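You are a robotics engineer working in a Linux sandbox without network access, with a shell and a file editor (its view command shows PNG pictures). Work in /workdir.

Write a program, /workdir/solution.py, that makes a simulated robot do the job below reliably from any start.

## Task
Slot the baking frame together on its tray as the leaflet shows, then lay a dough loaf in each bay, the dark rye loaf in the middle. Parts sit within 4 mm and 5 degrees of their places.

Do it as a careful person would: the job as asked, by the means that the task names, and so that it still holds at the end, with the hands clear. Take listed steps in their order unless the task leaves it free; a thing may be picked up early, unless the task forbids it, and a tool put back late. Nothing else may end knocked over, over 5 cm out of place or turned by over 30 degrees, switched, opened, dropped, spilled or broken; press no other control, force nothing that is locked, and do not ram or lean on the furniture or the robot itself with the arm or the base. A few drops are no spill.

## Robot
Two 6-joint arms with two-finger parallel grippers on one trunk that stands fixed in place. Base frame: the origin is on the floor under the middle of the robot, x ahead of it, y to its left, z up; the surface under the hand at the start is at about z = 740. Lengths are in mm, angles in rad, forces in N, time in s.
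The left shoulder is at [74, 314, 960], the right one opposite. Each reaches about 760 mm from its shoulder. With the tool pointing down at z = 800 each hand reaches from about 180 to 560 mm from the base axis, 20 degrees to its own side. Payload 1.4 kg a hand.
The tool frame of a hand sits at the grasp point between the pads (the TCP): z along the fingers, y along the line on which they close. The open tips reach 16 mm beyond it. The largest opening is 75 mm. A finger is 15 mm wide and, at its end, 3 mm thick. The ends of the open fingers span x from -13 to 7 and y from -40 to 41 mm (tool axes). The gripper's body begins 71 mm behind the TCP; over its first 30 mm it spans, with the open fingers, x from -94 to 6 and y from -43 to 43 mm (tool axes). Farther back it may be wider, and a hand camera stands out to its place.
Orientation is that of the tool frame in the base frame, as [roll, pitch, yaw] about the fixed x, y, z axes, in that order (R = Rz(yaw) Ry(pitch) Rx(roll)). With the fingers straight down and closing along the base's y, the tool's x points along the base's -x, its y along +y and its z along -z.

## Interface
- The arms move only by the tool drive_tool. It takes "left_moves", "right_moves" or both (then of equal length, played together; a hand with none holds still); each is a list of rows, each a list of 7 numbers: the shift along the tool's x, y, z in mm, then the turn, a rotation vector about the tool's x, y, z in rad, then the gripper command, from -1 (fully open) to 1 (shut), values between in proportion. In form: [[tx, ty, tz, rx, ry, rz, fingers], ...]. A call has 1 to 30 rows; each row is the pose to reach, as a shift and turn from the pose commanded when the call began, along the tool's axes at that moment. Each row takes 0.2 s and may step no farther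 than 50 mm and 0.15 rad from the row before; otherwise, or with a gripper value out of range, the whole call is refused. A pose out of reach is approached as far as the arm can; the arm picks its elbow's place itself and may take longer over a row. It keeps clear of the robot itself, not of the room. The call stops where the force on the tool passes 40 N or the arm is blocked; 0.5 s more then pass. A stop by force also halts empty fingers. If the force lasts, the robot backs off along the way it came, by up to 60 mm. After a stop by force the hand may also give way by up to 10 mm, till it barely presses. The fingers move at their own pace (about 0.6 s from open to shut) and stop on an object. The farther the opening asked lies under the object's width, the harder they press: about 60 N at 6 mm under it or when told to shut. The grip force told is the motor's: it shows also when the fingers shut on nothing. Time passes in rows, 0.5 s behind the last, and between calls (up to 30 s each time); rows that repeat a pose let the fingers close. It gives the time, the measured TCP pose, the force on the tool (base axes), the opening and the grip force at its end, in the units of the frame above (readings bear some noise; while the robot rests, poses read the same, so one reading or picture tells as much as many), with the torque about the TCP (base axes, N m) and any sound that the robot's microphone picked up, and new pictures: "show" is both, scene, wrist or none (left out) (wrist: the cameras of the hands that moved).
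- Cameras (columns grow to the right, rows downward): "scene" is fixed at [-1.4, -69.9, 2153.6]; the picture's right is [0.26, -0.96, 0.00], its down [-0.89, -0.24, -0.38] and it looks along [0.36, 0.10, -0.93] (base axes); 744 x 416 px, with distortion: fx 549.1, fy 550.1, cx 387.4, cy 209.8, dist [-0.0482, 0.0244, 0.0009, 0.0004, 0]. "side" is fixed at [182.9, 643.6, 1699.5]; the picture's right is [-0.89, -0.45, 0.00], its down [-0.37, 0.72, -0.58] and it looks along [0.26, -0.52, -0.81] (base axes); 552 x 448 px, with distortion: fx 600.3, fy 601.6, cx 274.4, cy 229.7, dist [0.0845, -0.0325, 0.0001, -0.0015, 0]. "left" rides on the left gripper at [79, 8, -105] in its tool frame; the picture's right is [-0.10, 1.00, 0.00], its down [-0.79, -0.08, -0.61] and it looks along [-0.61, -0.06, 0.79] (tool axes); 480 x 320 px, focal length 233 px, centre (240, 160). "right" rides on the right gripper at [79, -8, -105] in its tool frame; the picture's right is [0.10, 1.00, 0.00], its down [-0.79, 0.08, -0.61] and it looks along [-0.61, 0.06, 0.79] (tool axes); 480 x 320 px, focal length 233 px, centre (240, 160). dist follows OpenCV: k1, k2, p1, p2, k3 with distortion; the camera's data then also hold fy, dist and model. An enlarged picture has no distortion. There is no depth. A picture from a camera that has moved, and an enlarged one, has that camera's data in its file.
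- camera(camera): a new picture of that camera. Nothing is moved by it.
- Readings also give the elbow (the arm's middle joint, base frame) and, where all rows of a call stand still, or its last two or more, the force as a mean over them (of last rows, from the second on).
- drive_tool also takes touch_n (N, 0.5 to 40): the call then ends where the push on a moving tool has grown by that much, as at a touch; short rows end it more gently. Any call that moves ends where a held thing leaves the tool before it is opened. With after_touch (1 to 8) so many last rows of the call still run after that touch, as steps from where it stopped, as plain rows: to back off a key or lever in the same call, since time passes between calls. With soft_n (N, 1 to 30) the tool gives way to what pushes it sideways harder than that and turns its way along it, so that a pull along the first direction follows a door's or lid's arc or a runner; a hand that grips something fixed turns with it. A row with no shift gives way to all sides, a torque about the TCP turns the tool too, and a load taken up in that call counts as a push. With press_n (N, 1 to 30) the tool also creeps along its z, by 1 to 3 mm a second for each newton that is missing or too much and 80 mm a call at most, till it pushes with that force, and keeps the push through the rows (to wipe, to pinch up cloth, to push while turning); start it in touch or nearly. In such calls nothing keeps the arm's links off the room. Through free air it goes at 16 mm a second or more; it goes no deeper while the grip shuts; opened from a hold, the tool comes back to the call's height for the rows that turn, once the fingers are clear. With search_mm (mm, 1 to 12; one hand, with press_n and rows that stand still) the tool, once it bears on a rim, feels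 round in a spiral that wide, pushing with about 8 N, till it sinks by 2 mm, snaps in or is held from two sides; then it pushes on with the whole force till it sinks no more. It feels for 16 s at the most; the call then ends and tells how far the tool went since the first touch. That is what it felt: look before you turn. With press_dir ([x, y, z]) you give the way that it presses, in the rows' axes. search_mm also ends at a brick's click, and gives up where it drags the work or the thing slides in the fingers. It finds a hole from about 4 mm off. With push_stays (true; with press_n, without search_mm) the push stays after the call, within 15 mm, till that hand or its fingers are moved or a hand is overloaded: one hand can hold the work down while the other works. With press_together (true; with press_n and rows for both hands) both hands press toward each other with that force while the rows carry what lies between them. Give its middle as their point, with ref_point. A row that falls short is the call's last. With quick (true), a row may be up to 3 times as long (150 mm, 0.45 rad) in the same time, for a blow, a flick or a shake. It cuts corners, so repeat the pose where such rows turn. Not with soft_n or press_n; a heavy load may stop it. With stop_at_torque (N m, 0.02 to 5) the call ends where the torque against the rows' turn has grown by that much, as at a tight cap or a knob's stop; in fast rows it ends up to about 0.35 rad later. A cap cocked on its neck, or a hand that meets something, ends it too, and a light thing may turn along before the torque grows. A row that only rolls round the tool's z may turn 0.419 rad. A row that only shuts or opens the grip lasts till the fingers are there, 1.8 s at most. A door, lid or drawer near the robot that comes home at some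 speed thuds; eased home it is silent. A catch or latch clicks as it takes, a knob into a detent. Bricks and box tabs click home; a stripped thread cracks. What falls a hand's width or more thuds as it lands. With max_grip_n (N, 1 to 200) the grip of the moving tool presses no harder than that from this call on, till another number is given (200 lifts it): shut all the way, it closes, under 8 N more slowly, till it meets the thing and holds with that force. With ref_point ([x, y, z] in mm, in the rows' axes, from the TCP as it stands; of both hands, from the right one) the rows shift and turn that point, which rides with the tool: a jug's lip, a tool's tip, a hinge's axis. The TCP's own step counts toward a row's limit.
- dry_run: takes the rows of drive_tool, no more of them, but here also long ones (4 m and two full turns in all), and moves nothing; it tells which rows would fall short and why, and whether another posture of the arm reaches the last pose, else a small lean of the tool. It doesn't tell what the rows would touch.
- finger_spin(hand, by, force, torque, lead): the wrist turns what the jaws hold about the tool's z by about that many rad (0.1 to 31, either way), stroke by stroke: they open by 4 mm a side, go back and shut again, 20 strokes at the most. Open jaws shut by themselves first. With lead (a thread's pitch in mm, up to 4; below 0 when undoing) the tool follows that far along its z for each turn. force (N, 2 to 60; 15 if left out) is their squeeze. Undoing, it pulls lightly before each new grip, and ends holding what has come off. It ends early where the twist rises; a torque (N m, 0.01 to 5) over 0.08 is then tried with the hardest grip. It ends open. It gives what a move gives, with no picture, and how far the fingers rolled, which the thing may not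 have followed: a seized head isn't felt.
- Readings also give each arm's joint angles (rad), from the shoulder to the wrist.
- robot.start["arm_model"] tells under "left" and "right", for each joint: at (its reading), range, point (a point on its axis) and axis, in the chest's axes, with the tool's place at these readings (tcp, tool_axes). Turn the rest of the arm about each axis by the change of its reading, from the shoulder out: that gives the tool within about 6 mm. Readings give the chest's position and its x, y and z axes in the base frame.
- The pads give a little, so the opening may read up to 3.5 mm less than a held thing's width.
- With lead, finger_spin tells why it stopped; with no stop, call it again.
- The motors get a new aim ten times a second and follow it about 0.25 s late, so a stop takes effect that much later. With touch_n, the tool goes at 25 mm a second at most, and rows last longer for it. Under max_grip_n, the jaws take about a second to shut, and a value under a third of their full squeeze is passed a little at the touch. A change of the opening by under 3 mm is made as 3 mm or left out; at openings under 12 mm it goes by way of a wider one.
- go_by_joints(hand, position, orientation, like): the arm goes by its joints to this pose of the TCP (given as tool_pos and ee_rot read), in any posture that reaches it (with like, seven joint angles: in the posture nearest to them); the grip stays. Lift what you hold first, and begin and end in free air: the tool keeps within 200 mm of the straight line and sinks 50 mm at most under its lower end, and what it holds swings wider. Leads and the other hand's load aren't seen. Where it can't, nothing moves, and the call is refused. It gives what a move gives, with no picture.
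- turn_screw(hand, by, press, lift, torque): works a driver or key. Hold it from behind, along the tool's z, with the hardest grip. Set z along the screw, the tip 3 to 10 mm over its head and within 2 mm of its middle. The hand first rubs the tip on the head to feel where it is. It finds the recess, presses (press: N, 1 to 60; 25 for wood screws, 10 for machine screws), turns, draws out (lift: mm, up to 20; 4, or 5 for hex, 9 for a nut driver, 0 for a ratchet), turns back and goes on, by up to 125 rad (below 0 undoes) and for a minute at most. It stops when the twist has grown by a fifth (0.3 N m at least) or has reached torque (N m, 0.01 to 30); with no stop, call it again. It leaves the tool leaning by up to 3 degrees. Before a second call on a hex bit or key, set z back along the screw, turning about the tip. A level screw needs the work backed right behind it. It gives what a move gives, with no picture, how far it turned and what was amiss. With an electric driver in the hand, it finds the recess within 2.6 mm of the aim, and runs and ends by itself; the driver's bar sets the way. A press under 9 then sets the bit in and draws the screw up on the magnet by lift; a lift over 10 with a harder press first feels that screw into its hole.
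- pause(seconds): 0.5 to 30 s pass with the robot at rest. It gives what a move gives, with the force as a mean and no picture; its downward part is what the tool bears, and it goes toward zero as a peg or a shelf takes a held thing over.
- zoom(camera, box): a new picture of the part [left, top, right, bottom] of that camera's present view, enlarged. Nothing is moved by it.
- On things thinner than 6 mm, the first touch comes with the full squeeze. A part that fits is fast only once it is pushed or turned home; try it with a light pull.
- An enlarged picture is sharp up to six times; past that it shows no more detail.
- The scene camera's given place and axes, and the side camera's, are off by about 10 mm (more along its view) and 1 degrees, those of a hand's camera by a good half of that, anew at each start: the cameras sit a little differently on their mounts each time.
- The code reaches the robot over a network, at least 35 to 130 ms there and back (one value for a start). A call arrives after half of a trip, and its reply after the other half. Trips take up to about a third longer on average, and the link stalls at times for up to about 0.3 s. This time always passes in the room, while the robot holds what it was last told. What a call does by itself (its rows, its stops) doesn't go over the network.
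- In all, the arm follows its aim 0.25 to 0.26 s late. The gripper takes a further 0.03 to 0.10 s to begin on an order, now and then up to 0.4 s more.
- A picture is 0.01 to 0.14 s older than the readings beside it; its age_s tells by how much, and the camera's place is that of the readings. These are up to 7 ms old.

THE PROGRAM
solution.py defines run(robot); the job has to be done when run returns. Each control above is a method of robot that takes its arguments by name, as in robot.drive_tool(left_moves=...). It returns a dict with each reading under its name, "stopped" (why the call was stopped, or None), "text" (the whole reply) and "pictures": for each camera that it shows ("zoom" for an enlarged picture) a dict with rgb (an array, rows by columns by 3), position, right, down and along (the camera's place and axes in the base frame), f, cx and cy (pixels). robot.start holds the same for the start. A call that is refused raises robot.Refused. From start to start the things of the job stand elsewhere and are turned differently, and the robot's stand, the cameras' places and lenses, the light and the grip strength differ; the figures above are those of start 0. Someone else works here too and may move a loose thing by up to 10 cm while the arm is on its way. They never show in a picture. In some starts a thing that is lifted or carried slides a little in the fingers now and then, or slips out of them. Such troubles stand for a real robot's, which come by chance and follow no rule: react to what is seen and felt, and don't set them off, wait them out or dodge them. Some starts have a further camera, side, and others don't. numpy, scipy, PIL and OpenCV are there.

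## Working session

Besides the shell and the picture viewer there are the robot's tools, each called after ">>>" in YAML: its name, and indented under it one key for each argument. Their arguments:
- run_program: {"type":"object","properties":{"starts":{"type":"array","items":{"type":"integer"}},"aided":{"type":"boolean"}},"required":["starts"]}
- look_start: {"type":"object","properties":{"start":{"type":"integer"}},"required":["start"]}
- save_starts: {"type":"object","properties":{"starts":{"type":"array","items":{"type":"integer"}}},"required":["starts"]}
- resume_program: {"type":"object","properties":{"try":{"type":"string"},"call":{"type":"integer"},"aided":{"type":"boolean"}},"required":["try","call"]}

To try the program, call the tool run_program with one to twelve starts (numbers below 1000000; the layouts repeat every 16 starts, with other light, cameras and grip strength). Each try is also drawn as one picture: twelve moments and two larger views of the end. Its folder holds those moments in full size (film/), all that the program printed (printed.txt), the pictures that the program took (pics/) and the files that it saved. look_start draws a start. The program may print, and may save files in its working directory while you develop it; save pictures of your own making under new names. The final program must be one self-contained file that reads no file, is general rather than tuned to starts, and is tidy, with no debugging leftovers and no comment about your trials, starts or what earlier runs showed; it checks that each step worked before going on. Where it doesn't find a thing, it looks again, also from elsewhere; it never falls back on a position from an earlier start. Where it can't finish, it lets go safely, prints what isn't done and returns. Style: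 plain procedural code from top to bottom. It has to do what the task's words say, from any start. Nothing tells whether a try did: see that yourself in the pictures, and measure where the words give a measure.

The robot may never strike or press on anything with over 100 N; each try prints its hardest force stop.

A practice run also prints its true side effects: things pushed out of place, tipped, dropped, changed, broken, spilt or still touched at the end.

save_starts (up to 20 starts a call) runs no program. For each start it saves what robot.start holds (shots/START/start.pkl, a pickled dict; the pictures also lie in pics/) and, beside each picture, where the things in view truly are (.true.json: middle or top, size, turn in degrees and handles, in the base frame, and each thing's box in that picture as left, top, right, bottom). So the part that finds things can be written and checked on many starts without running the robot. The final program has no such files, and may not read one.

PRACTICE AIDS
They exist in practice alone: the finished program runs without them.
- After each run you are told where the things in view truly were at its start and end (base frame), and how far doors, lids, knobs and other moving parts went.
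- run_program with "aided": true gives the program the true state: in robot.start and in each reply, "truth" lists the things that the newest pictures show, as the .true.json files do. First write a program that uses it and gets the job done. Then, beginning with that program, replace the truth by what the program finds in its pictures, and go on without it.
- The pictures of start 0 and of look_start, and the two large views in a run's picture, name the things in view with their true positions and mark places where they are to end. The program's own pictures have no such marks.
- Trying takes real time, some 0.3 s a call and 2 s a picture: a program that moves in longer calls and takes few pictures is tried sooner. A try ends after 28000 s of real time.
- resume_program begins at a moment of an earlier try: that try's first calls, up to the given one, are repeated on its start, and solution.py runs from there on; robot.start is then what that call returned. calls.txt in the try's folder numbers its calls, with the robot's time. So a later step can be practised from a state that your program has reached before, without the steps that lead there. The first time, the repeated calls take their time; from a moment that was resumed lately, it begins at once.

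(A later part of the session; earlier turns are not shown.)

```bash
cd /workdir && cat dev/p6.py dev/p4.py
```

```text
# ---------------------------------------------------------------- choosing a grip

BOARD_BITE = 15.0
LOAF_TIPS = 12.0
FINGER_WAIST = (6, 0, -17)  # up to here the fingers, open round a loaf, fit into a bay
HALF_TURN = upright(0, 0, 0, np.pi)


def gripper_points(width):
    """Points on the edges of the fingers, the palm and the camera, in the tool's axes."""
    blocks = np.vstack([gripper_blocks(width)[:9], [HAND_CAMERA]])
    edges = np.vstack([blocks[:, :4] * (1 - t) + blocks[:, 4:] * t for t in (0, 0.5, 1)]).reshape(-1, 3)
    return np.vstack([edges, np.linspace(blocks[8, 1], blocks[8, 3], 7)])


def board_grip(offset, tilt, lean):
    """The tool in a board's axes before and after the fingers shut; they swing the board into their own plane."""
    height = HEIGHT - BOARD_BITE
    return dict(take=tool_pose(-offset, 0, height * np.cos(lean) + 7 * abs(np.sin(lean)), 0, tilt, lean),
                held=tool_pose(-offset, 0, height, 0, tilt), opening=THICK / np.cos(lean) + 31 * abs(np.tan(lean)) + 14)


def loaf_grip(offset, tilt, lean):
    """The tool in a loaf's axes, with the fingertips just under its belly."""
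    height = LOAF_TIPS + 16 * np.cos(tilt) * np.cos(lean) + max(0, 30 * abs(np.sin(lean)) - LOAF_TIPS)
    pose = tool_pose(-offset - 12 * np.sin(tilt), (LOAF_SIZE[2] / 2 - height) * np.tan(lean), height, 0, tilt, lean)
    return dict(take=pose, held=pose, opening=60.0 if lean or tilt < -0.5 else 70.0)


def flat_grip(offset, tilt, lean):
    """The tool over the middle of a fallen board, with a fingertip on either of its long edges."""
    height = 16 * np.cos(tilt) + 7 * abs(np.sin(tilt)) - THICK / 2
    pose = tool_pose(-offset - 12 * np.sin(tilt), 0, height, 0, tilt, lean)
    return dict(take=pose, held=pose, opening=68.0)


def grip_table(make_grip, offsets, scale, tilts, leans):
    """The ways to take a thing, from either end, and what speaks against each. The first offset is the best."""
    grips = []
    for offset, tilt, lean in itertools.product(offsets, np.array(tilts) * DEG, np.array(leans) * DEG):
        grip = make_grip(offset, tilt, lean)
        grip["points"] = gripper_points(grip["opening"])
        grip["cost"] = ((offset - offsets[0]) / scale) ** 2 + (tilt / 0.35) ** 2 + abs(lean) / 0.07 + 8 * (abs(lean) > 0.7)
        grips += [grip, dict(grip, take=HALF_TURN @ grip["take"], held=HALF_TURN @ grip["held"])]
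    return {key: np.array([grip[key] for grip in grips]) for key in grips[0]}


TILTS, LEANS = (0, 8, 16, 24, 32, 39, 45, -8, -16, -24, -32, -39), range(-42, 43, 6)
GRIPS = {"long": grip_table(board_grip, (0, 20, -20, 70, 105), 35, TILTS, LEANS),
         "cross": grip_table(board_grip, (20, 5, -15, -35, 40), 35, TILTS, LEANS),
         **dict.fromkeys(LOAVES, grip_table(loaf_grip, (4, 9, -3), 4, TILTS, LEANS))}
FLAT_GRIPS = {"long": grip_table(flat_grip, (-20, 20, -70, 70, 105), 60, TILTS, (0, -6, 6)),
              "cross": grip_table(flat_grip, (-36, 42, -20, 20), 60, TILTS, (0, -6, 6))}


def pick(grips, which):
    return {key: values[which] for key, values in grips.items()}


def stance(thing):
    """The pose in which a thing is taken. How far a loaf has rolled shows too little to go by it."""
    T = thing["T"]
    if not is_loaf(thing):
        return T
    return frame(middle(thing), turn(UP * yaw_of(T)) @ turn((0, -np.arcsin(T[2, 0]), 0))) @ frame(-UP * LOAF_SIZE[2] / 2)


def pose_costs(world, arm, thing, poses, points, least_room=0.07, lift=30):
    """What speaks against each tool pose: little room for the joints, there or that much higher, and things near."""
    read = inverse(stand(arm)) @ poses
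    room = np.minimum(solve_angles(arm, read)[1], solve_angles(arm, raised(read, lift))[1] + 0.02)
    costs = np.where(room > least_room, 4 * ramp(room, 0.25, 0.07) ** 2, np.inf)
    which = np.flatnonzero(room > least_room)
    poses, points = poses[which], np.broadcast_to(points, (len(poses),) + points.shape[-2:])[which]
    cloud = points @ poses[:, :3, :3].swapaxes(1, 2) + poses[:, None, :3, 3]
    back = poses[:, None, :3, 2] / poses[:, None, 2:3, 2]
    gaps = [cloud[..., 2] - floor_at(world, cloud) + 7 * (points[..., 2] > 10)]
    gaps += [np.linalg.norm((cloud + 30 * back - foot(arm))[..., :2], axis=-1) - 75]
    gaps += [distance_to(t, cloud) for t in others_than(world, thing)
             if t["kind"] != "tray" and distance_to(t, poses[:, :3, 3]).min(initial=999) < 160]
    gap = np.min(gaps, (0, 2), initial=99)
    costs[which] += np.where(gap > -3, 3 * (np.maximum(0, 7 - gap) / 5) ** 2, np.inf)
    gap = np.min([distance_to(beam(arm), cloud + height * back) for height in (0, 25, 50)], (0, 2), initial=99)
    costs[which] += np.where(gap > 11, 25 * ramp(gap, 25, 11), np.inf)
    return costs


def swing_cost(thing, start, goal):
    return (np.linalg.norm(step_between(start, goal)[3:]) * thing["shape"]["size"][0] / 250) ** 2


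def grips_for(thing, snug):
    """A snug goal leaves the fingers just their own room, so the tool may not lean there, nor tilt far."""
    grips = GRIPS[thing["kind"]]
    return pick(grips, (abs(grips["take"][:, 2, :2]) < (np.sin(25 * DEG), 0.01)).all(1)) if snug else grips


def ways_to_take(world, thing, start, grips):
    """For each hand, the best grips by which it can take the thing at start. Those like one that failed cost more."""
    poses, ways = start @ grips["take"], []
    for arm in world["arms"]:
        costs = grips["cost"] + pose_costs(world, arm, thing, poses, grips["points"])
        for pose in arm["failed"]:
            costs += 7 * np.exp(-np.sum(((poses - pose) / (0.35, 0.35, 0.35, 40)) ** 2, (1, 2)))
        which = np.argsort(costs)[:min(120, np.isfinite(costs).sum())]
        if len(which):
            ways.append((arm, dict(pick(grips, which), cost=costs[which])))
    return ways


def plan_move(world, thing, start, goal, snug=False, ways=None):
    """The cheapest way for one hand to take the thing at start and put it at goal; its cost is infinite without one."""
    release = gripper_points(20 if snug else thing["shape"]["size"][1] + 12)
    best = dict(cost=np.inf)
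    for arm, grips in ways_to_take(world, thing, start, grips_for(thing, snug)) if ways is None else ways:
        for end in (np.eye(4), HALF_TURN):
            costs = pose_costs(world, arm, thing, raised(goal, 3) @ end @ grips["held"], release, lift=62)
            costs += grips["cost"] + swing_cost(thing, start, goal @ end)
            if goal[2, 3] > FRAME_TOP - 5:
                costs += np.where(abs(grips["held"][:, 2, 1]) < 0.01, 12, np.inf)
            if costs.min() < best["cost"]:
                best = dict(pick(grips, costs.argmin()), arm=arm, thing=thing, end=end, cost=costs.min())
    return best


def plan_direct(world, things, goal, snug):
    return min((plan_move(world, thing, stance(thing), goal, snug) for thing in things), key=lambda p: p["cost"])


def free_spots(world, thing):
    """Poses at which the thing can be set down on the table or the plank, within the ground that is known to bear."""
    length, width, _ = thing["shape"]["size"]
    footprint = box(np.linspace(-1, 1, 15) * (length / 2 + 6), np.linspace(-1, 1, 3) * (width / 2 + 10), (8,))
    spots = np.array([upright(x, y, 0, yaw) for x, y in GRID[::12, ::12].reshape(-1, 2) for yaw in np.arange(8) * np.pi / 8])
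    points = footprint @ spots[:, :3, :3].swapaxes(1, 2) + spots[:, None, :3, 3]
    floors = floor_at(world, points)
    spots[:, 2, 3] = floors.max(1)
    points[..., 2] += floors
    free = (world["ground"].find_simplex(points[..., :2]) >= 0) & (floors == floors[:, :1])
    for other in others_than(world, thing):
        free &= distance_to(other, points) > 6
    return list(np.random.default_rng(0).permutation(spots[free.all(1)])[:400])


def crossings(world):
    """Poses at which a loaf can rest for a moment on the frame, where two of its boards cross."""
    return [place_on_tray(world, "long", 0.93 * y) @ upright(0.97 * x, 0, HEIGHT, yaw)
            for y in SLOTS["cross"] for x in SLOTS["long"] for yaw in np.arange(4) * np.pi / 4]


def plan_detour(world, things, goal, snug, further=1):
    """A move of one of the things to a spot from which it can go on to the goal with a new grip or the other hand."""
    spots = free_spots(world, things[0]) + (crossings(world) if snug else [])
    plain = grips_for(things[0], True)
    onward = [plan_move(world, things[0], spot, goal, snug, ways_to_take(world, things[0], spot, plain))["cost"]
              for spot in spots]
    best = dict(cost=np.inf)
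    for thing in things:
        ways = ways_to_take(world, thing, stance(thing), grips_for(thing, False))
        least = min([grips["cost"][0] for _, grips in ways], default=np.inf)
        for k in np.argsort(onward):
            if least + onward[k] < best["cost"] - 1:
                plan = plan_move(world, thing, stance(thing), spots[k], ways=ways)
                plan["cost"] += onward[k] + np.linalg.norm((spots[k] - thing["T"])[:3, 3]) / 150
                best = min(best, dict(plan, spot=spots[k]), key=lambda p: p["cost"])
    if best["cost"] == np.inf and further and min(onward, default=np.inf) < np.inf:
        return plan_detour(world, things, spots[np.argmin(onward)], False, further - 1)
    return best


def takeover_costs(world, taker, board, poses, givers, least_room):
    """What speaks against each plain grip on a board in the air: by the giver's pose on it, by its pose, by grip."""
    grips = grips_for(board, True)
    clouds = grips["points"] @ grips["take"][:, :3, :3].swapaxes(1, 2) + grips["take"][:, None, :3, 3]
    gaps = np.array([KDTree(apply(T, gripper_points(HEIGHT + 10))).query(clouds)[0].min(1) for T in givers])
    costs = [pose_costs(world, taker, board, T @ grips["take"], grips["points"], least_room, 70) for T in poses]
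    return np.where(gaps > 25, 8 * ramp(gaps, 50, 25), np.inf)[:, None] + costs + grips["cost"]


def plan_handover(world, board):
    """How one hand can take a fallen board and hold it up aslant, so that the other can take it by its upper edge."""
    face = -np.sign(board["T"][2, 1])
    lying = frame(UP * HEIGHT / 2, turn((face * np.pi / 2, 0, 0)))
    flat = FLAT_GRIPS[board["kind"]]
    flat = dict(flat, take=lying @ flat["take"], held=lying @ flat["held"])
    aslant = np.array([upright(x, y, work_top(world) + 60, yaw) @ frame(R=turn((-face * np.pi / 4, 0, 0)))
                       for x, y, yaw in box((340, 400, 460), (0, -90, 90), np.arange(16) * np.pi / 8)])
    best = dict(cost=np.inf)
    for giver, grips in ways_to_take(world, board, board["T"], flat):
        taker, grips = next(arm for arm in world["arms"] if arm is not giver), pick(grips, slice(20))
        poses = aslant[aslant[:, 1, 2] * SIDE[taker["hand"]] > 0.4]
        costs = np.sort(takeover_costs(world, taker, board, poses, grips["held"], 0.15))[..., :3].mean(2)
        for row, held, points, cost in zip(costs, grips["held"], grips["points"], grips["cost"]):
            row += cost + pose_costs(world, giver, board, poses @ held, points, 0.12, 70)
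        if costs.min() < best["cost"]:
            how, where = np.unravel_index(costs.argmin(), costs.shape)
            best = dict(pick(grips, how), arm=giver, taker=taker, thing=board, pose=poses[where], cost=costs.min())
    return best


# ---------------------------------------------------------------- arm motion

def raised(T, height):
    return frame(UP * height) @ T


def backed(tool, height):
    """The tool drawn back along its fingers till it is that much higher."""
    return tool @ frame(UP * height / min(tool[2, 2], -0.5))


def tool_pose(x, y, z, heading, tilt=0.0, lean=0.0):
    """The tool pointing down, its camera behind; tilt swings the tips ahead, lean to the left."""
    return frame((x, y, z), turn(UP * heading) @ turn((lean, 0, 0)) @ turn((0, -tilt, 0)) @ TOOL_DOWN)


def take_readings(arm, reply):
    angles = read_angles(arm, reply)
    arm["error_cov"][TOOL_ERROR, TOOL_ERROR] += spread(0.4, 0.08) * min(1, 0.1 + 3 * abs(angles - arm["angles"]).max())
    arm["way"] = np.where(abs(angles - arm["angles"]) > 0.002, np.sign(angles - arm["angles"]), arm["way"])
    arm.update(angles=angles, width=reply[arm["hand"] + "_grip_width"])
    expect_tool(arm)
    NOTE(arm, reply)  #DEV


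def anchor(world, arm):
    """Commands the pose that the arm has, so that the rows which follow start from a known command."""
    T = links(arm, arm["angles"])[0]
    try:
        reply = world["robot"].go_by_joints(hand=arm["hand"], position=T[:3, 3].tolist(),
                                            orientation=Rotation.from_matrix(T[:3, :3]).as_euler("xyz").tolist(),
                                            like=np.insert(arm["angles"] * arm["signs"] + SQUARE, 2, 0).tolist())
    except world["robot"].Refused:
        return
    arm.update(command=arm["angles"], anchored=True)
    take_readings(arm, reply)


def drive(world, arm, moves, **options):
    """One call of drive_tool. Tells whether it ran to its end; if not, both arms forget their commands."""
    reply = world["robot"].drive_tool(**{arm["hand"] + "_moves": moves}, **options)
    take_readings(arm, reply)
    if reply["stopped"]: SAY("STOPPED " + reply["stopped"][:75])  #DEV
    if "out of reach" in reply["text"]: SAY("SHORT " + reply["text"].split("out of reach")[1][36:].split("\n")[0])  #DEV
    trailing = abs(arm["command"] - arm["angles"]).max()
    if not reply["stopped"] and "out of reach" not in reply["text"] and trailing < 0.12:
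        return True
    for halted in world["arms"]:
        take_readings(halted, reply)
        halted.update(command=halted["angles"], anchored=False)
    return False


def send(world, arm, commands):
    """Drives through a list of joint commands. Tells whether the arm went through all of them."""
    rows = [arm["command"]]
    for command in commands:
        step = step_between(links(arm, rows[-1])[0], links(arm, command)[0])
        count = 1 + int(max(np.linalg.norm(step[:3]) / 40, np.linalg.norm(step[3:]) / 0.12))
        rows += list(np.linspace(rows[-1], command, count + 1)[1:])
    fingers = float(1 - 2 * arm["opening"] / OPEN)
    for first in range(1, len(rows), 30):
        origin, batch = links(arm, arm["command"])[0], rows[first:first + 30]
        arm["command"] = batch[-1]
        if not drive(world, arm, [[*step_between(origin, links(arm, c)[0]).tolist(), fingers] for c in batch]):
            return False
    return True


def lead(arm, angles, way):
    """The command that brings the joints, turning that way, to these angles against friction and weight."""
    T, points, axes = links(arm, angles)
    extra = abs(joint_loads(T, points, axes)) - USUAL_LOAD
    command = angles + arm["sag"] + SAG_GROWTH * extra + way * (arm["band"] + BAND_GROWTH * extra)
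    if arm["held"]:
        command -= WEIGHT[arm["held"]["kind"]] * levers(apply(T, key_points(arm).mean(0)), points, axes) / STIFFNESS
    return np.clip(command, arm["limits"][:, 0] + 0.005, arm["limits"][:, 1] - 0.005)


def follow(world, arm, path, free=True):
    """Goes through a list of joint angles. Where the way is free, it learns how far the joints trail."""
    first = last = arm["angles"]
    way, commands = np.zeros(6), []
    for angles in path:
        way = np.where(abs(angles - last) > 1e-4, np.sign(angles - last), way)
        if not commands:
            commands.append(lead(arm, last, 0.8 * way))
        commands.append(lead(arm, angles, way))
        last = angles
    done = send(world, arm, commands + commands[-1:] * 2)
    if done and free and abs(last - arm["angles"]).max() < 0.025:
        short = np.clip(last - arm["angles"], -0.01, 0.01)
        short *= np.where(abs(arm["angles"] - first) < 0.002, 0.5, 0.25)
        arm["band"] = np.clip(arm["band"] + short * way, 0.4 * DEAD_BAND, 1.8 * DEAD_BAND)
        arm["sag"] = np.clip(arm["sag"] + short * abs(way), SAG - DEAD_BAND, SAG + DEAD_BAND)
    return done


def eased(length, pace):
    """Shares of a way of that length, row by row, with a gentle start and end."""
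    t = np.linspace(0, 1, 2 + int(1.5 * length / pace))[1:]
    return t * t * (3 - 2 * t)


def nearest_angles(arm, pose):
    """Like angles_for, but a pose at the limit of the arm's reach is moved toward the shoulder or away from it."""
    angles, room = angles_for(arm, pose)
    if room > 0.04:
        return angles, room
    outward = unit((pose[:3, 3] - foot(arm)) * (1, 1, 0))
    read = pose @ inverse(true_pose(arm, angles)) @ links(arm, angles)[0]
    angles, rooms = solve_angles(arm, np.array([frame(d * outward) for d in sorted(range(-50, 51), key=abs)]) @ read)
    best = np.minimum(rooms, 0.04).argmax()
    return angles[best], rooms[best]


def slide(world, arm, pose, pace=12, free=True):
    """Moves the tool to the pose in a straight line."""
    start = true_pose(arm, arm["angles"])
    step = step_between(start, pose)
    length = max(np.linalg.norm(step[:3]), 250 * np.linalg.norm(step[3:]))
    path = [nearest_angles(arm, nudge(start, share * step))[0] for share in eased(length, pace)]
    return follow(world, arm, path, free)


def dip(world, arm, pose):
    """Lowers the held thing's foot a little way with the elbow at rest, whose jerks would throw it off its line."""
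    T, points, axes = links(arm, arm["angles"])
    point = arm["held"]["T"][:3, 3]
    rates = joint_rates(frame(apply(T, point)), points, axes) * np.outer((1, 1, 1, 20, 20, 20), (1, 1, 0, 1, 1, 1))
    shift = apply(pose, point) - apply(arm["tool"]["T"], point)
    step = np.linalg.pinv(rates)[:, :3] @ shift
    return follow(world, arm, [arm["angles"] + share * step for share in eased(np.linalg.norm(shift), 4)], free=False)


def key_points(arm, scale=1.0):
    """In the tool's axes, the corners of what it holds, scaled about its middle, or else of its fingertips."""
    if not arm["held"]:
        return box((-20, 7), (-arm["opening"] / 2, arm["opening"] / 2), (-10, 16))
    points = corners(arm["held"], arm["held"]["T"])
    return points.mean(0) + scale * (points - points.mean(0))


def aim_points(arm):
    """The points by which the tool is steered. A loaf's place matters more than its turn."""
    return key_points(arm, 0.5 if arm["held"] and is_loaf(arm["held"]) else 1.0)


def miss(arm, pose, upward=0.3):
    """How far the aim points are from where this pose has them; upward is the weight of their height."""
    points = aim_points(arm)
    return np.linalg.norm((apply(pose, points) - apply(arm["tool"]["T"], points)) * (1, 1, upward), axis=1).max()


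def settle(world, arm, pose, within, upward=0.3, tries=7, free=True):
    """Nudges joints until the readings put the tool at the pose. The big joints move in jerks, so they are spared.

    Tells whether it is near the pose; from farther off it doesn't try, as something must be in the way.
    """
    choices = np.array(list(itertools.product((0, 1), repeat=6)))[1:]
    for attempt in range(tries):
        expect_tool(arm)
        if not within * (1 + 0.12 * attempt) < miss(arm, pose, upward) < 10:
            break
        T, points, axes = links(arm, arm["angles"])
        keys = aim_points(arm)
        rates = (np.cross(axes, apply(T, keys)[:, None] - points) * (1, 1, upward)).swapaxes(1, 2).reshape(-1, 6)
        wanted = ((apply(pose, keys) - apply(arm["tool"]["T"], keys)) * (1, 1, upward)).ravel()
        steps = np.array([np.linalg.solve(A.T @ A + 900 * np.eye(6), A.T @ wanted) for A in rates * choices[:, None]])
        costs = np.sum((steps @ rates.T - wanted) ** 2, 1) + choices @ np.sum((rates * STEP_SCATTER) ** 2, 0)
        if not follow(world, arm, [arm["angles"] + steps[costs.argmin()]], free):
            return False
    return miss(arm, pose, upward) < 10


def work_top(world):
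    return max([FRAME_TOP] + [corners(t)[:, 2].max() for t in world["things"] if not t["parent"]])


def hand_points(arm, pose):
    """The corners of the hand and its load."""
    return apply(pose, np.vstack([key_points(arm), gripper_blocks(arm["width"]).reshape(-1, 3), HAND_CAMERA]))


def over_beam(arm, pose):
    """How far the hand's points lie behind the beam's front, within its ends and under its top."""
    x, y, z = apply(inverse(beam(arm)["T"]), hand_points(arm, pose)).T
    front, end, top = corners(beam(arm), np.eye(4)).max(0)
    return front - x, end - abs(y), top - z


def keep_clear(world, arm, pose):
    """The pose, moved so that the hand and its load pass over the work and round the arm's foot and the beam."""
    pose = raised(pose, max(0, work_top(world) + (48 if arm["held"] else 28) - hand_points(arm, pose)[:, 2].min()))
    outward = unit((pose[:3, 3] - foot(arm)) * (1, 1, 0))
    ahead, aside = np.array([outward, np.cross(UP, outward)]) @ (hand_points(arm, pose) - foot(arm)).T
    pose = frame(outward * max(0, ((95 - ahead) * ramp(abs(aside), 110, 50)).max())) @ pose
    behind, within, under = over_beam(arm, pose)
    push = (behind + 22) * ramp(within, -45, -20) * ramp(under, -55, -30)
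    return frame((max(0, push.max()), 0, 0)) @ pose


def rise(world, arm):
    """Lifts the hand and its load clear of the work, after drawing them from under the beam. Tells whether it did."""
    behind, within, under = over_beam(arm, arm["tool"]["T"])
    caught = (behind > -6) & (within > -6) & (under > 0)
    if caught.any():
        ways = [(behind[caught].max() + 14, 0, 7), (0, SIDE[arm["hand"]] * (within[caught].max() + 14), 7)]
        if not slide(world, arm, frame(min(ways, key=np.linalg.norm)) @ arm["tool"]["T"], 5, free=False) and arm["held"]:
            return False
    for _ in range(3):
        pose = keep_clear(world, arm, arm["tool"]["T"])
        if miss(arm, pose, 1) < 9:
            return True
        if not slide(world, arm, pose, free=False) and arm["held"]:
            return False
    return miss(arm, keep_clear(world, arm, arm["tool"]["T"]), 1) < 22


def travel(world, arm, pose, opening=None):
    """Rises and goes across to the pose, or to above it, with the fingers taking a new opening."""
    for _ in range(1 if arm["held"] else 3):
        if not rise(world, arm):
            return False
        if not arm["anchored"]:
            anchor(world, arm)
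        arm["opening"] = opening or arm["opening"]
        first, last = arm["angles"], nearest_angles(arm, keep_clear(world, arm, pose))[0]
        start, end = true_pose(arm, first)[:3, 3], true_pose(arm, last)[:3, 3]
        path = []
        for share in eased(max(np.linalg.norm(end - start), 250 * abs(last - first).max()), 32):
            curved = true_pose(arm, first + share * (last - first))
            straight = frame(start + share * (end - start), curved[:3, :3])
            angles, room = nearest_angles(arm, keep_clear(world, arm, straight))
            path.append(angles if room > 0 else nearest_angles(arm, keep_clear(world, arm, curved))[0])
        if follow(world, arm, path):
            return True
    return False


def set_fingers(world, arm, *openings, **options):
    """Takes the fingers through these openings with the arm at rest."""
    moves = []
    for before, opening in zip((arm["width"],) + openings, openings):
        moves += [[0.0] * 6 + [float(1 - 2 * opening / OPEN)]] * min(7, 3 + int(abs(opening - before) / 8))
    arm["opening"] = openings[-1]
    drive(world, arm, moves, **options)


def park(world, arm):
    """Takes the arm aside, out of the other arm's way and of the fixed cameras' view."""
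    side = SIDE[arm["hand"]]
    pose = tool_pose(170, side * 540, TABLE + 230, side * 40 * DEG)
    if miss(arm, pose) > 40:
        travel(world, arm, pose)
```

```bash
cd /workdir && cat dev/p2.py; cat dev/dbg.py; cat dev/build.sh
```

```text
# ---------------------------------------------------------------- pictures

def colour_cast(pictures):
    """Gains that make the pale table top grey in these pictures of one camera."""
    table = box(np.arange(250, 720, 8), np.arange(-480, 480, 8), (TABLE,))
    samples = []
    for picture in pictures:
        view = make_view(picture, node(camera_pose(picture), None, gains=np.ones(3)))
        pixels, depth = project(view, table)
        samples.append(read_pixels(view["image"], pixels)[in_picture(view, pixels) & (depth > 25)] + 1)
    samples = np.vstack(samples + [np.full((1, 3), 250.0)])
    samples = samples[samples.max(1) < 254]
    samples = samples[samples.min(1) >= np.percentile(samples.min(1), 65)]
    return np.median(samples.mean(1, keepdims=True) / samples, 0)


def camera_pose(picture):
    axes = np.array([picture["right"], picture["down"], picture["along"]]).T
    return frame(picture["position"], Rotation.from_matrix(axes).as_matrix())


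def make_view(picture, camera, screens=()):
    """A picture with the node of its camera, and the robot's own blocks that may hide things in it."""
    image = cv2.GaussianBlur(picture["rgb"].astype(np.float32), (0, 0), 0.7) * camera["gains"].astype(np.float32)
    return dict(image=image, camera=camera, f=picture["f"], screens=list(screens),
                centre=np.array([picture["cx"], picture["cy"]]) - 0.5)


def project(view, points):
    P = apply(inverse(placed(view["camera"])), points)
    return P[..., :2] / np.maximum(P[..., 2:], 1.0) * view["f"] + view["centre"], P[..., 2]


def in_picture(view, pixels, margin=4):
    size = np.array(view["image"].shape[1::-1])
    return np.all((pixels >= margin) & (pixels <= size - 1 - margin), -1)


def read_pixels(image, pixels):
    grid = np.ascontiguousarray(pixels.reshape(pixels.shape[0], -1, 2), np.float32)
    values = cv2.remap(image, grid, None, cv2.INTER_LINEAR, borderMode=cv2.BORDER_REPLICATE)
    return values.reshape(pixels.shape[:-1] + image.shape[2:])


def ramp(x, zero, one):
    return np.clip((x - zero) / (one - zero), 0, 1)


def warmth(rgb):
    return np.log((rgb[..., 0] + 12) / (rgb[..., 2] + 12))


def yellowness(rgb):
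    return np.log((rgb[..., 1] + 12) ** 2 / ((rgb[..., 0] + 12) * (rgb[..., 2] + 12)))


def brightness(rgb):
    return np.log(rgb[..., 0] + rgb[..., 1] + rgb[..., 2] + 30)


def likeness(colour, rgb):
    """Grows by about one from the surroundings to a thing of that colour."""
    if colour == "dark":
        return -brightness(rgb) - 0.5 * ramp(warmth(rgb), 0.15, 0.5)
    if colour == "white":
        pale = ramp(warmth(rgb), 0.05, 0.17) * ramp(warmth(rgb), 0.54, 0.38)
        return pale * (0.55 + 0.55 * ramp(yellowness(rgb), 0.02, 0.08)) + 0.5 * np.minimum(brightness(rgb) - 5.7, 0)
    if colour == "rye":
        return ramp(warmth(rgb), 0.15, 0.42) * ramp(yellowness(rgb), 0.1, 0.04) * 1.3 * np.log(270 / (rgb[..., 0] + 12))
    if colour == "plank":
        return ramp(warmth(rgb), 0.08, 0.3)
    return ramp(warmth(rgb), 0.15, 0.5) * ramp(rgb[..., 0], 12, 32)


def hidden(points, eye, blocks):
    """Which points have one of the blocks between them and the eye."""
    result = np.zeros(len(points), bool)
    rays = eye - points
    for block, normals, offsets in zip(blocks, *faces_of(blocks)):
        middle = block.mean(0)
        near = np.linalg.norm(np.cross(unit(rays), eye - middle), axis=1) < np.linalg.norm(block - middle, axis=1).max()
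        which = np.flatnonzero(near & ~result)
        rate = rays[which] @ normals.T + 1e-9
        cut = (offsets - points[which] @ normals.T) / rate
        result[which] = np.where(rate < 0, cut, 0).max(1, initial=0) < np.where(rate > 0, cut, 1).min(1, initial=1)
    return result


def blocks_of(things):
    return [b for thing in things for b in apply(placed(thing), thing["shape"]["blocks"])]


def visible_edges(view, thing, blocks):
    """Edge samples of a thing in a view: points on it, their outward image normals, and which are outline."""
    T, eye = placed(thing), placed(view["camera"])[:3, 3]
    local_eye = apply(inverse(T), eye)
    shape = thing["shape"]
    points, along, first, second = (shape["edges"] if "edges" in shape else hull_outline(shape["hull"], local_eye)).swapaxes(0, 1)
    sight = unit(local_eye - points)
    facing = np.stack([np.sum(first * sight, 1), np.sum(second * sight, 1)])
    outline = facing.min(0) < 0.03
    pixels, depth = project(view, apply(T, points))
    keep = (facing.max(0) > 0) & (depth > 25) & in_picture(view, pixels)
    if shape["colour"] != "wood":
        keep &= facing.min(0) <= 0
    else:
        keep &= (facing.min(0) <= 0) | (facing.min(0) > 0.12)
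    keep[keep] = ~hidden(apply(T, (points + 0.4 * (first + second) + 1.5 * sight)[keep]), eye, blocks)
    tangent = project(view, apply(T, points + along))[0] - pixels
    normals = unit(tangent[:, ::-1] * (1, -1))
    outward = project(view, apply(T, points + 0.5 * (first + second)))[0] - pixels
    normals *= np.where(np.sum(normals * outward, 1) < 0, -1, 1)[:, None]
    weight = np.minimum(1, np.linalg.norm(tangent, axis=1) / 2)
    worth = weight * (3 - 2 * abs(along[:, 0]) if shape["colour"] == "wood" else 1)
    slack = np.clip(shape.get("rough", 0) * view["f"] / np.linalg.norm(local_eye), 1, 3)
    return dict(view=view, thing=thing, points=points[keep], normals=normals[keep], outline=outline[keep],
                weight=weight[keep] * shape.get("trust", 1), worth=worth[keep], slack=slack)


def sightings(views, things, others):
    """The edges of the things in each of the views; the others only hide them."""
    blocks = blocks_of(things + others)
    found = [visible_edges(v, t, np.array(blocks + v["screens"]).reshape(-1, 8, 3)) for v in views for t in things]
    return [s for s in found if len(s["points"]) >= 3]


def pixel_rates(seen, free):
    """Pixels of the edge samples, and how they move with a nudge of each free node."""
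    view = seen["view"]
    X = apply(placed(seen["thing"]), seen["points"])
    pixels, depth = project(view, X)
    axes = placed(view["camera"])[:3, :3].T
    rate = (view["f"] * axes[:2] - (pixels - view["centre"])[..., None] * axes[2]) / np.maximum(depth, 1)[:, None, None]
    J = np.zeros((len(X), 2, 6 * len(free)))
    for k, n in enumerate(free):
        sign = any(n is m for m in lineage(seen["thing"])) - any(n is m for m in lineage(view["camera"]))
        if sign:
            T = placed(n)
            J[..., 6 * k:6 * k + 3] = sign * rate @ T[:3, :3]
            J[..., 6 * k + 3:6 * k + 6] = sign * np.cross((X - T[:3, 3])[:, None], rate) @ T[:3, :3]
    return pixels, J


def match_edges(seen, pixels, reach):
    """For each sample, how far along its normal the picture's edge lies, and how clear that edge is."""
    normals, colour = seen["normals"], seen["thing"]["shape"]["colour"]
    steps = np.arange(-reach - 3, reach + 3.1, 0.5)
    line = pixels[:, None] + normals[:, None] * steps[:, None]
    tangent = (normals[:, ::-1] * (1, -1))[:, None]
    profile = sum(read_pixels(seen["view"]["image"], line + k * tangent) for k in (-1.5, 0, 1.5)) / 3
    slope = np.linalg.norm(profile[:, 6:-4] - profile[:, 4:-6], axis=2) / (profile[:, 5:-5].mean((1, 2))[:, None] + 40)
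    like = likeness(colour, profile)
    inside, outside = like[:, 1:-11], like[:, 11:-1]
    gate = ramp(inside - outside, 0.1, 0.4) * seen["outline"][:, None]
    if colour in LOAVES:
        warm = warmth(profile)
        slope = np.hypot(0.7 * slope, 1.7 * (warm[:, 6:-4] - warm[:, 4:-6]))
        gate = np.maximum(gate, ramp(warm[:, 1:-11] - warm[:, 11:-1], 0.05, 0.15) * ramp(warm[:, 11:-1], 0.4, 0.25))
    if colour != "dark":
        gate = np.maximum(gate, 0.4 * ramp(np.where(seen["outline"][:, None], inside, np.minimum(inside, outside)), 0.5, 0.8))
    before, here, after = slope[:, :-2], slope[:, 1:-1], slope[:, 2:]
    clear = gate * ramp(here, 0.025, 0.09) * ((here >= before) & (here > after))
    best = np.argmax(clear * np.sqrt(here) * np.exp(-0.7 * (steps[6:-6] / reach) ** 2), 1)
    before, here, after, clear = (a[np.arange(len(best)), best] for a in (before, here, after, clear))
    return steps[6:-6][best] + 0.25 * np.clip((after - before) / np.maximum(2 * here - before - after, 1e-6), -1, 1), clear


def joint_cov(free):
    cov = np.zeros((6 * len(free), 6 * len(free)))
    for k, n in enumerate(free):
        cov[6 * k:6 * k + 6, 6 * k:6 * k + 6] = n["cov"]
    return cov


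def coarse_fit(views, things, others, free, offset):
    """Searches the free nodes' uncertainty for the poses whose outlines best part the colours."""
    rng = np.random.default_rng(0)
    root = np.linalg.cholesky(joint_cov(free))
    terms = []
    for seen in sightings(views, things, others):
        pixels, J = pixel_rates(seen, free)
        pick = np.flatnonzero(seen["outline"])
        pick = pick[::1 + len(pick) // 60]
        if len(pick) and J.any():
            like = likeness(seen["thing"]["shape"]["colour"], seen["view"]["image"]).astype(np.float32)
            weight = seen["worth"][pick] * np.sqrt(seen["outline"].sum() / len(pick))
            terms.append((like, pixels[pick], seen["normals"][pick], J[pick] @ root, weight))
    centre = -np.linalg.solve(root, offset)
    best = np.stack([centre, 0 * centre])
    for count, width, gap in ((3000, 1.3, 6), (1200, 0.5, 5), (900, 0.25, 3.5), (700, 0.12, 2.5), (500, 0.05, 2)):
        trials = np.vstack([best, best[rng.integers(len(best), size=count)] + width * rng.normal(size=(count, len(root)))])
        score = -0.5 * np.sum((trials - centre) ** 2, 1)
        for like, pixels, normals, J, weight in terms:
            moved = pixels + (trials @ J.reshape(-1, len(root)).T).reshape(len(trials), -1, 2)
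            drop = read_pixels(like, moved - gap * normals) - read_pixels(like, moved + gap * normals)
            score += np.clip(drop, -0.3, 0.8) @ weight
        best = trials[np.argsort(-score)[:count // 60]]
    return root @ best[0]


def fit(views, things, free, others=(), coarse=(), reaches=(5, 4, 3, 2, 2)):
    """Moves the free nodes so that the things' edges lie on the pictures' edges.

    Things and views get "shown" and "found": how much outline should be seen, and how much of it was.
    A thing's "matched" and "worst" are the shares that were found in its best and its worst view.
    Returns the covariance of the free nodes.
    """
    others, priors = list(others), [n["T"] for n in free]
    for _ in range(2 if coarse else 0):
        offset = np.concatenate([step_between(T, n["T"]) for c in coarse for T, n in zip(priors, free) if n is c])
        for n, step in zip(coarse, coarse_fit(views, things, others, coarse, offset).reshape(-1, 6)):
            n["T"] = nudge(n["T"], step)
    prior_info = np.linalg.inv(joint_cov(free))
    info = prior_info
    for reach in reaches:
        matches = []
        for seen in sightings(views, things, others):
            pixels = pixel_rates(seen, [])[0]
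            shift, clear = match_edges(seen, pixels, round(reach * seen["slack"]))
            matches.append((seen, pixels + seen["normals"] * shift[:, None], clear))
        for _ in range(3):
            info = prior_info.copy()
            pull = -prior_info @ np.array([step_between(T, n["T"]) for T, n in zip(priors, free)]).ravel()
            for seen, target, clear in matches:
                pixels, J = pixel_rates(seen, free)
                seen["miss"] = np.sum((target - pixels) * seen["normals"], 1)
                rows = np.einsum("nk,nkd->nd", seen["normals"], J)
                weight = seen["weight"] * clear ** 2 / (1 + (seen["miss"] / (0.35 * reach * seen["slack"])) ** 2) ** 1.5
                info += rows.T @ (rows * weight[:, None])
                pull += rows.T @ (weight * seen["miss"])
            for n, step in zip(free, np.linalg.solve(info, pull).reshape(-1, 6)):
                n["T"] = nudge(n["T"], step)
    for item in things + views:
        item.update(shown=0.0, found=0.0, matched=0.0, worst=1.0)
    for seen, _, clear in matches:
        thing, weight = seen["thing"], seen["worth"] * seen["outline"]
        found = weight @ ((clear > 0.2) & (abs(seen["miss"]) < 1.5 * seen["slack"]))
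        thing["matched"] = max(thing["matched"], found / (weight.sum() + 5))
        thing["worst"] = min(thing["worst"], (found + 10) / (weight.sum() + 10))
        for item in (thing, seen["view"]):
            item.update(shown=item["shown"] + weight.sum(), found=item["found"] + found)
    DEBUG(views, matches)  #DEV
    return np.linalg.inv(info)
import pickle,sys,time
np.set_printoptions(suppress=True,linewidth=200,precision=2)
LAST={}
def DEBUG(views,matches): LAST['v']=views; LAST['m']=matches
def draw(view,matches=None,k=2):
    im=cv2.resize(np.clip(view['image'],0,255).astype(np.uint8)[:,:,::-1],None,fx=k,fy=k,interpolation=cv2.INTER_CUBIC).copy()
    for s,t,c in (matches if matches is not None else LAST['m']):
        if s['view'] is not view: continue
        p=(pixel_rates(s,[])[0]+.5)*k-.5
        for a,m,cc,o in zip(p,s['miss'],c,s['outline']):
            col=((0,255,0) if o else (255,255,0)) if cc>.2 and abs(m)<1.3 else ((0,0,255) if o else (255,0,255))
            cv2.circle(im,(int(round(a[0]*16)),int(round(a[1]*16))),12,col,-1,cv2.LINE_AA,4)
    return im
def sheet(ims,cols,path,w=None):
    if w: ims=[cv2.resize(i,(w,int(i.shape[0]*w/i.shape[1])),interpolation=cv2.INTER_AREA) for i in ims]
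    H=max(i.shape[0] for i in ims);W=max(i.shape[1] for i in ims);rows=(len(ims)+cols-1)//cols
    o=np.zeros((rows*H,cols*W,3),np.uint8)
    for k,i in enumerate(ims): o[k//cols*H:k//cols*H+i.shape[0],k%cols*W:k%cols*W+i.shape[1]]=i if i.ndim==3 else i[...,None]
    cv2.imwrite(path,o)
def fmt(T): return '(%.1f %.1f %.1f) yaw %.2f tilt %.1f %.1f'%(*T[:3,3],yaw_of(T)/DEG,T[2,0]/DEG,T[2,1]/DEG)
def fs(s): return '[%.1f %.1f %.1f | %.2f %.2f %.2f]'%(*s[:3],*(np.array(s[3:])/DEG))
CAND=[]
def desc(p):
    if p['cost']==np.inf: return 'X'
    T=p['take'];e=T[0,0]<0;T=T if e else HALF_TURN@T;a=Rotation.from_matrix(T[:3,:3]@TOOL_DOWN).as_euler('ZXY',degrees=True)
    return '%s%.0f(u%.0f t%.0f%s%s)'%(p['arm']['hand'][0].upper(),p['cost'],-T[0,3],-a[2],' l%.0f'%a[1] if abs(a[1])>1 else '',' s' if abs(a[0])>1 else '')

DEV=dict(n=0,calls=0,truth=None,t=0,log=None,moves=[],looks=[])
def SAY(t):
    if DEV['log']: DEV['log'].write('c%d %s\n'%(DEV['calls'],t));DEV['log'].flush()
def NOTE(arm,reply):
    DEV['moves'].append(dict(c=DEV['calls'],h=arm['hand'],cmd=arm['command'],q=arm['angles'],w=arm['width'],f=reply[arm['hand']+'_contact_force'],band=arm['band'],sag=arm['sag'],T=arm['tool']['T']))
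    for k in reply:
        if 'sound' in k and reply[k]: SAY('SOUND '+str(reply[k]))
def LOOKED(world,arm,views,moved):
    if not DEV['log'] or not views: return
    DEV['n']+=1;sheet([draw(v,k=1) for v in views],3,'l%03d.jpg'%DEV['calls'])
    t='  look '+' '.join('%d/%d'%(v['found'],v['shown']) for v in views)
    if arm: t+=' %s d%s'%(arm['hand'][0],fs(step_between(true_pose(arm,arm['angles']),arm['tool']['T'])))
    t+=''.join(' %s:%.2f'%(m['kind'][0],m['matched']) for m in moved)
    SAY(t)
    DEV['looks'].append(dict(c=DEV['calls'],truth=DEV['truth'],things=[(m['kind'],placed(m),m['parent'] is not None) for m in world['things']],cams=[placed(v['camera']) for v in views],gains=[v['camera'].get('gains',np.ones(3)) for v in views],screens=[np.array(v['screens'],np.float32) for v in views],tool=arm and arm['tool']['T']))
class Spy:
    def __init__(s,r): s.r=r;s.start=r.start;s.Refused=r.Refused
    def __getattr__(s,n):
        def f(**k):
            DEV['calls']+=1;r=getattr(s.r,n)(**k);DEV['t']=r.get('time_s',DEV['t'])
            if r.get('truth') and (n=='zoom' and k['camera']=='scene'): DEV['truth']=r['truth']
            return r
        return f
if 'run' in globals():
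    _run=run
    def run(robot):
        DEV['log']=open('log.txt','w');t=time.time()
        try: _run(Spy(robot))
        finally: pickle.dump((DEV['moves'],DEV['looks']),open('log.pkl','wb'));print('calls',DEV['calls'],'real %.0f'%(time.time()-t))
cd /workdir; if [ "$1" = final ]; then cat dev/p[0-9].py | grep -v '#DEV' > solution.py; else cat dev/p[0-9].py dev/dbg.py > solution.py; fi; [ "$1" = exp ] && cat dev/exp.py >> solution.py; python -c "import solution" && wc -l solution.py
```

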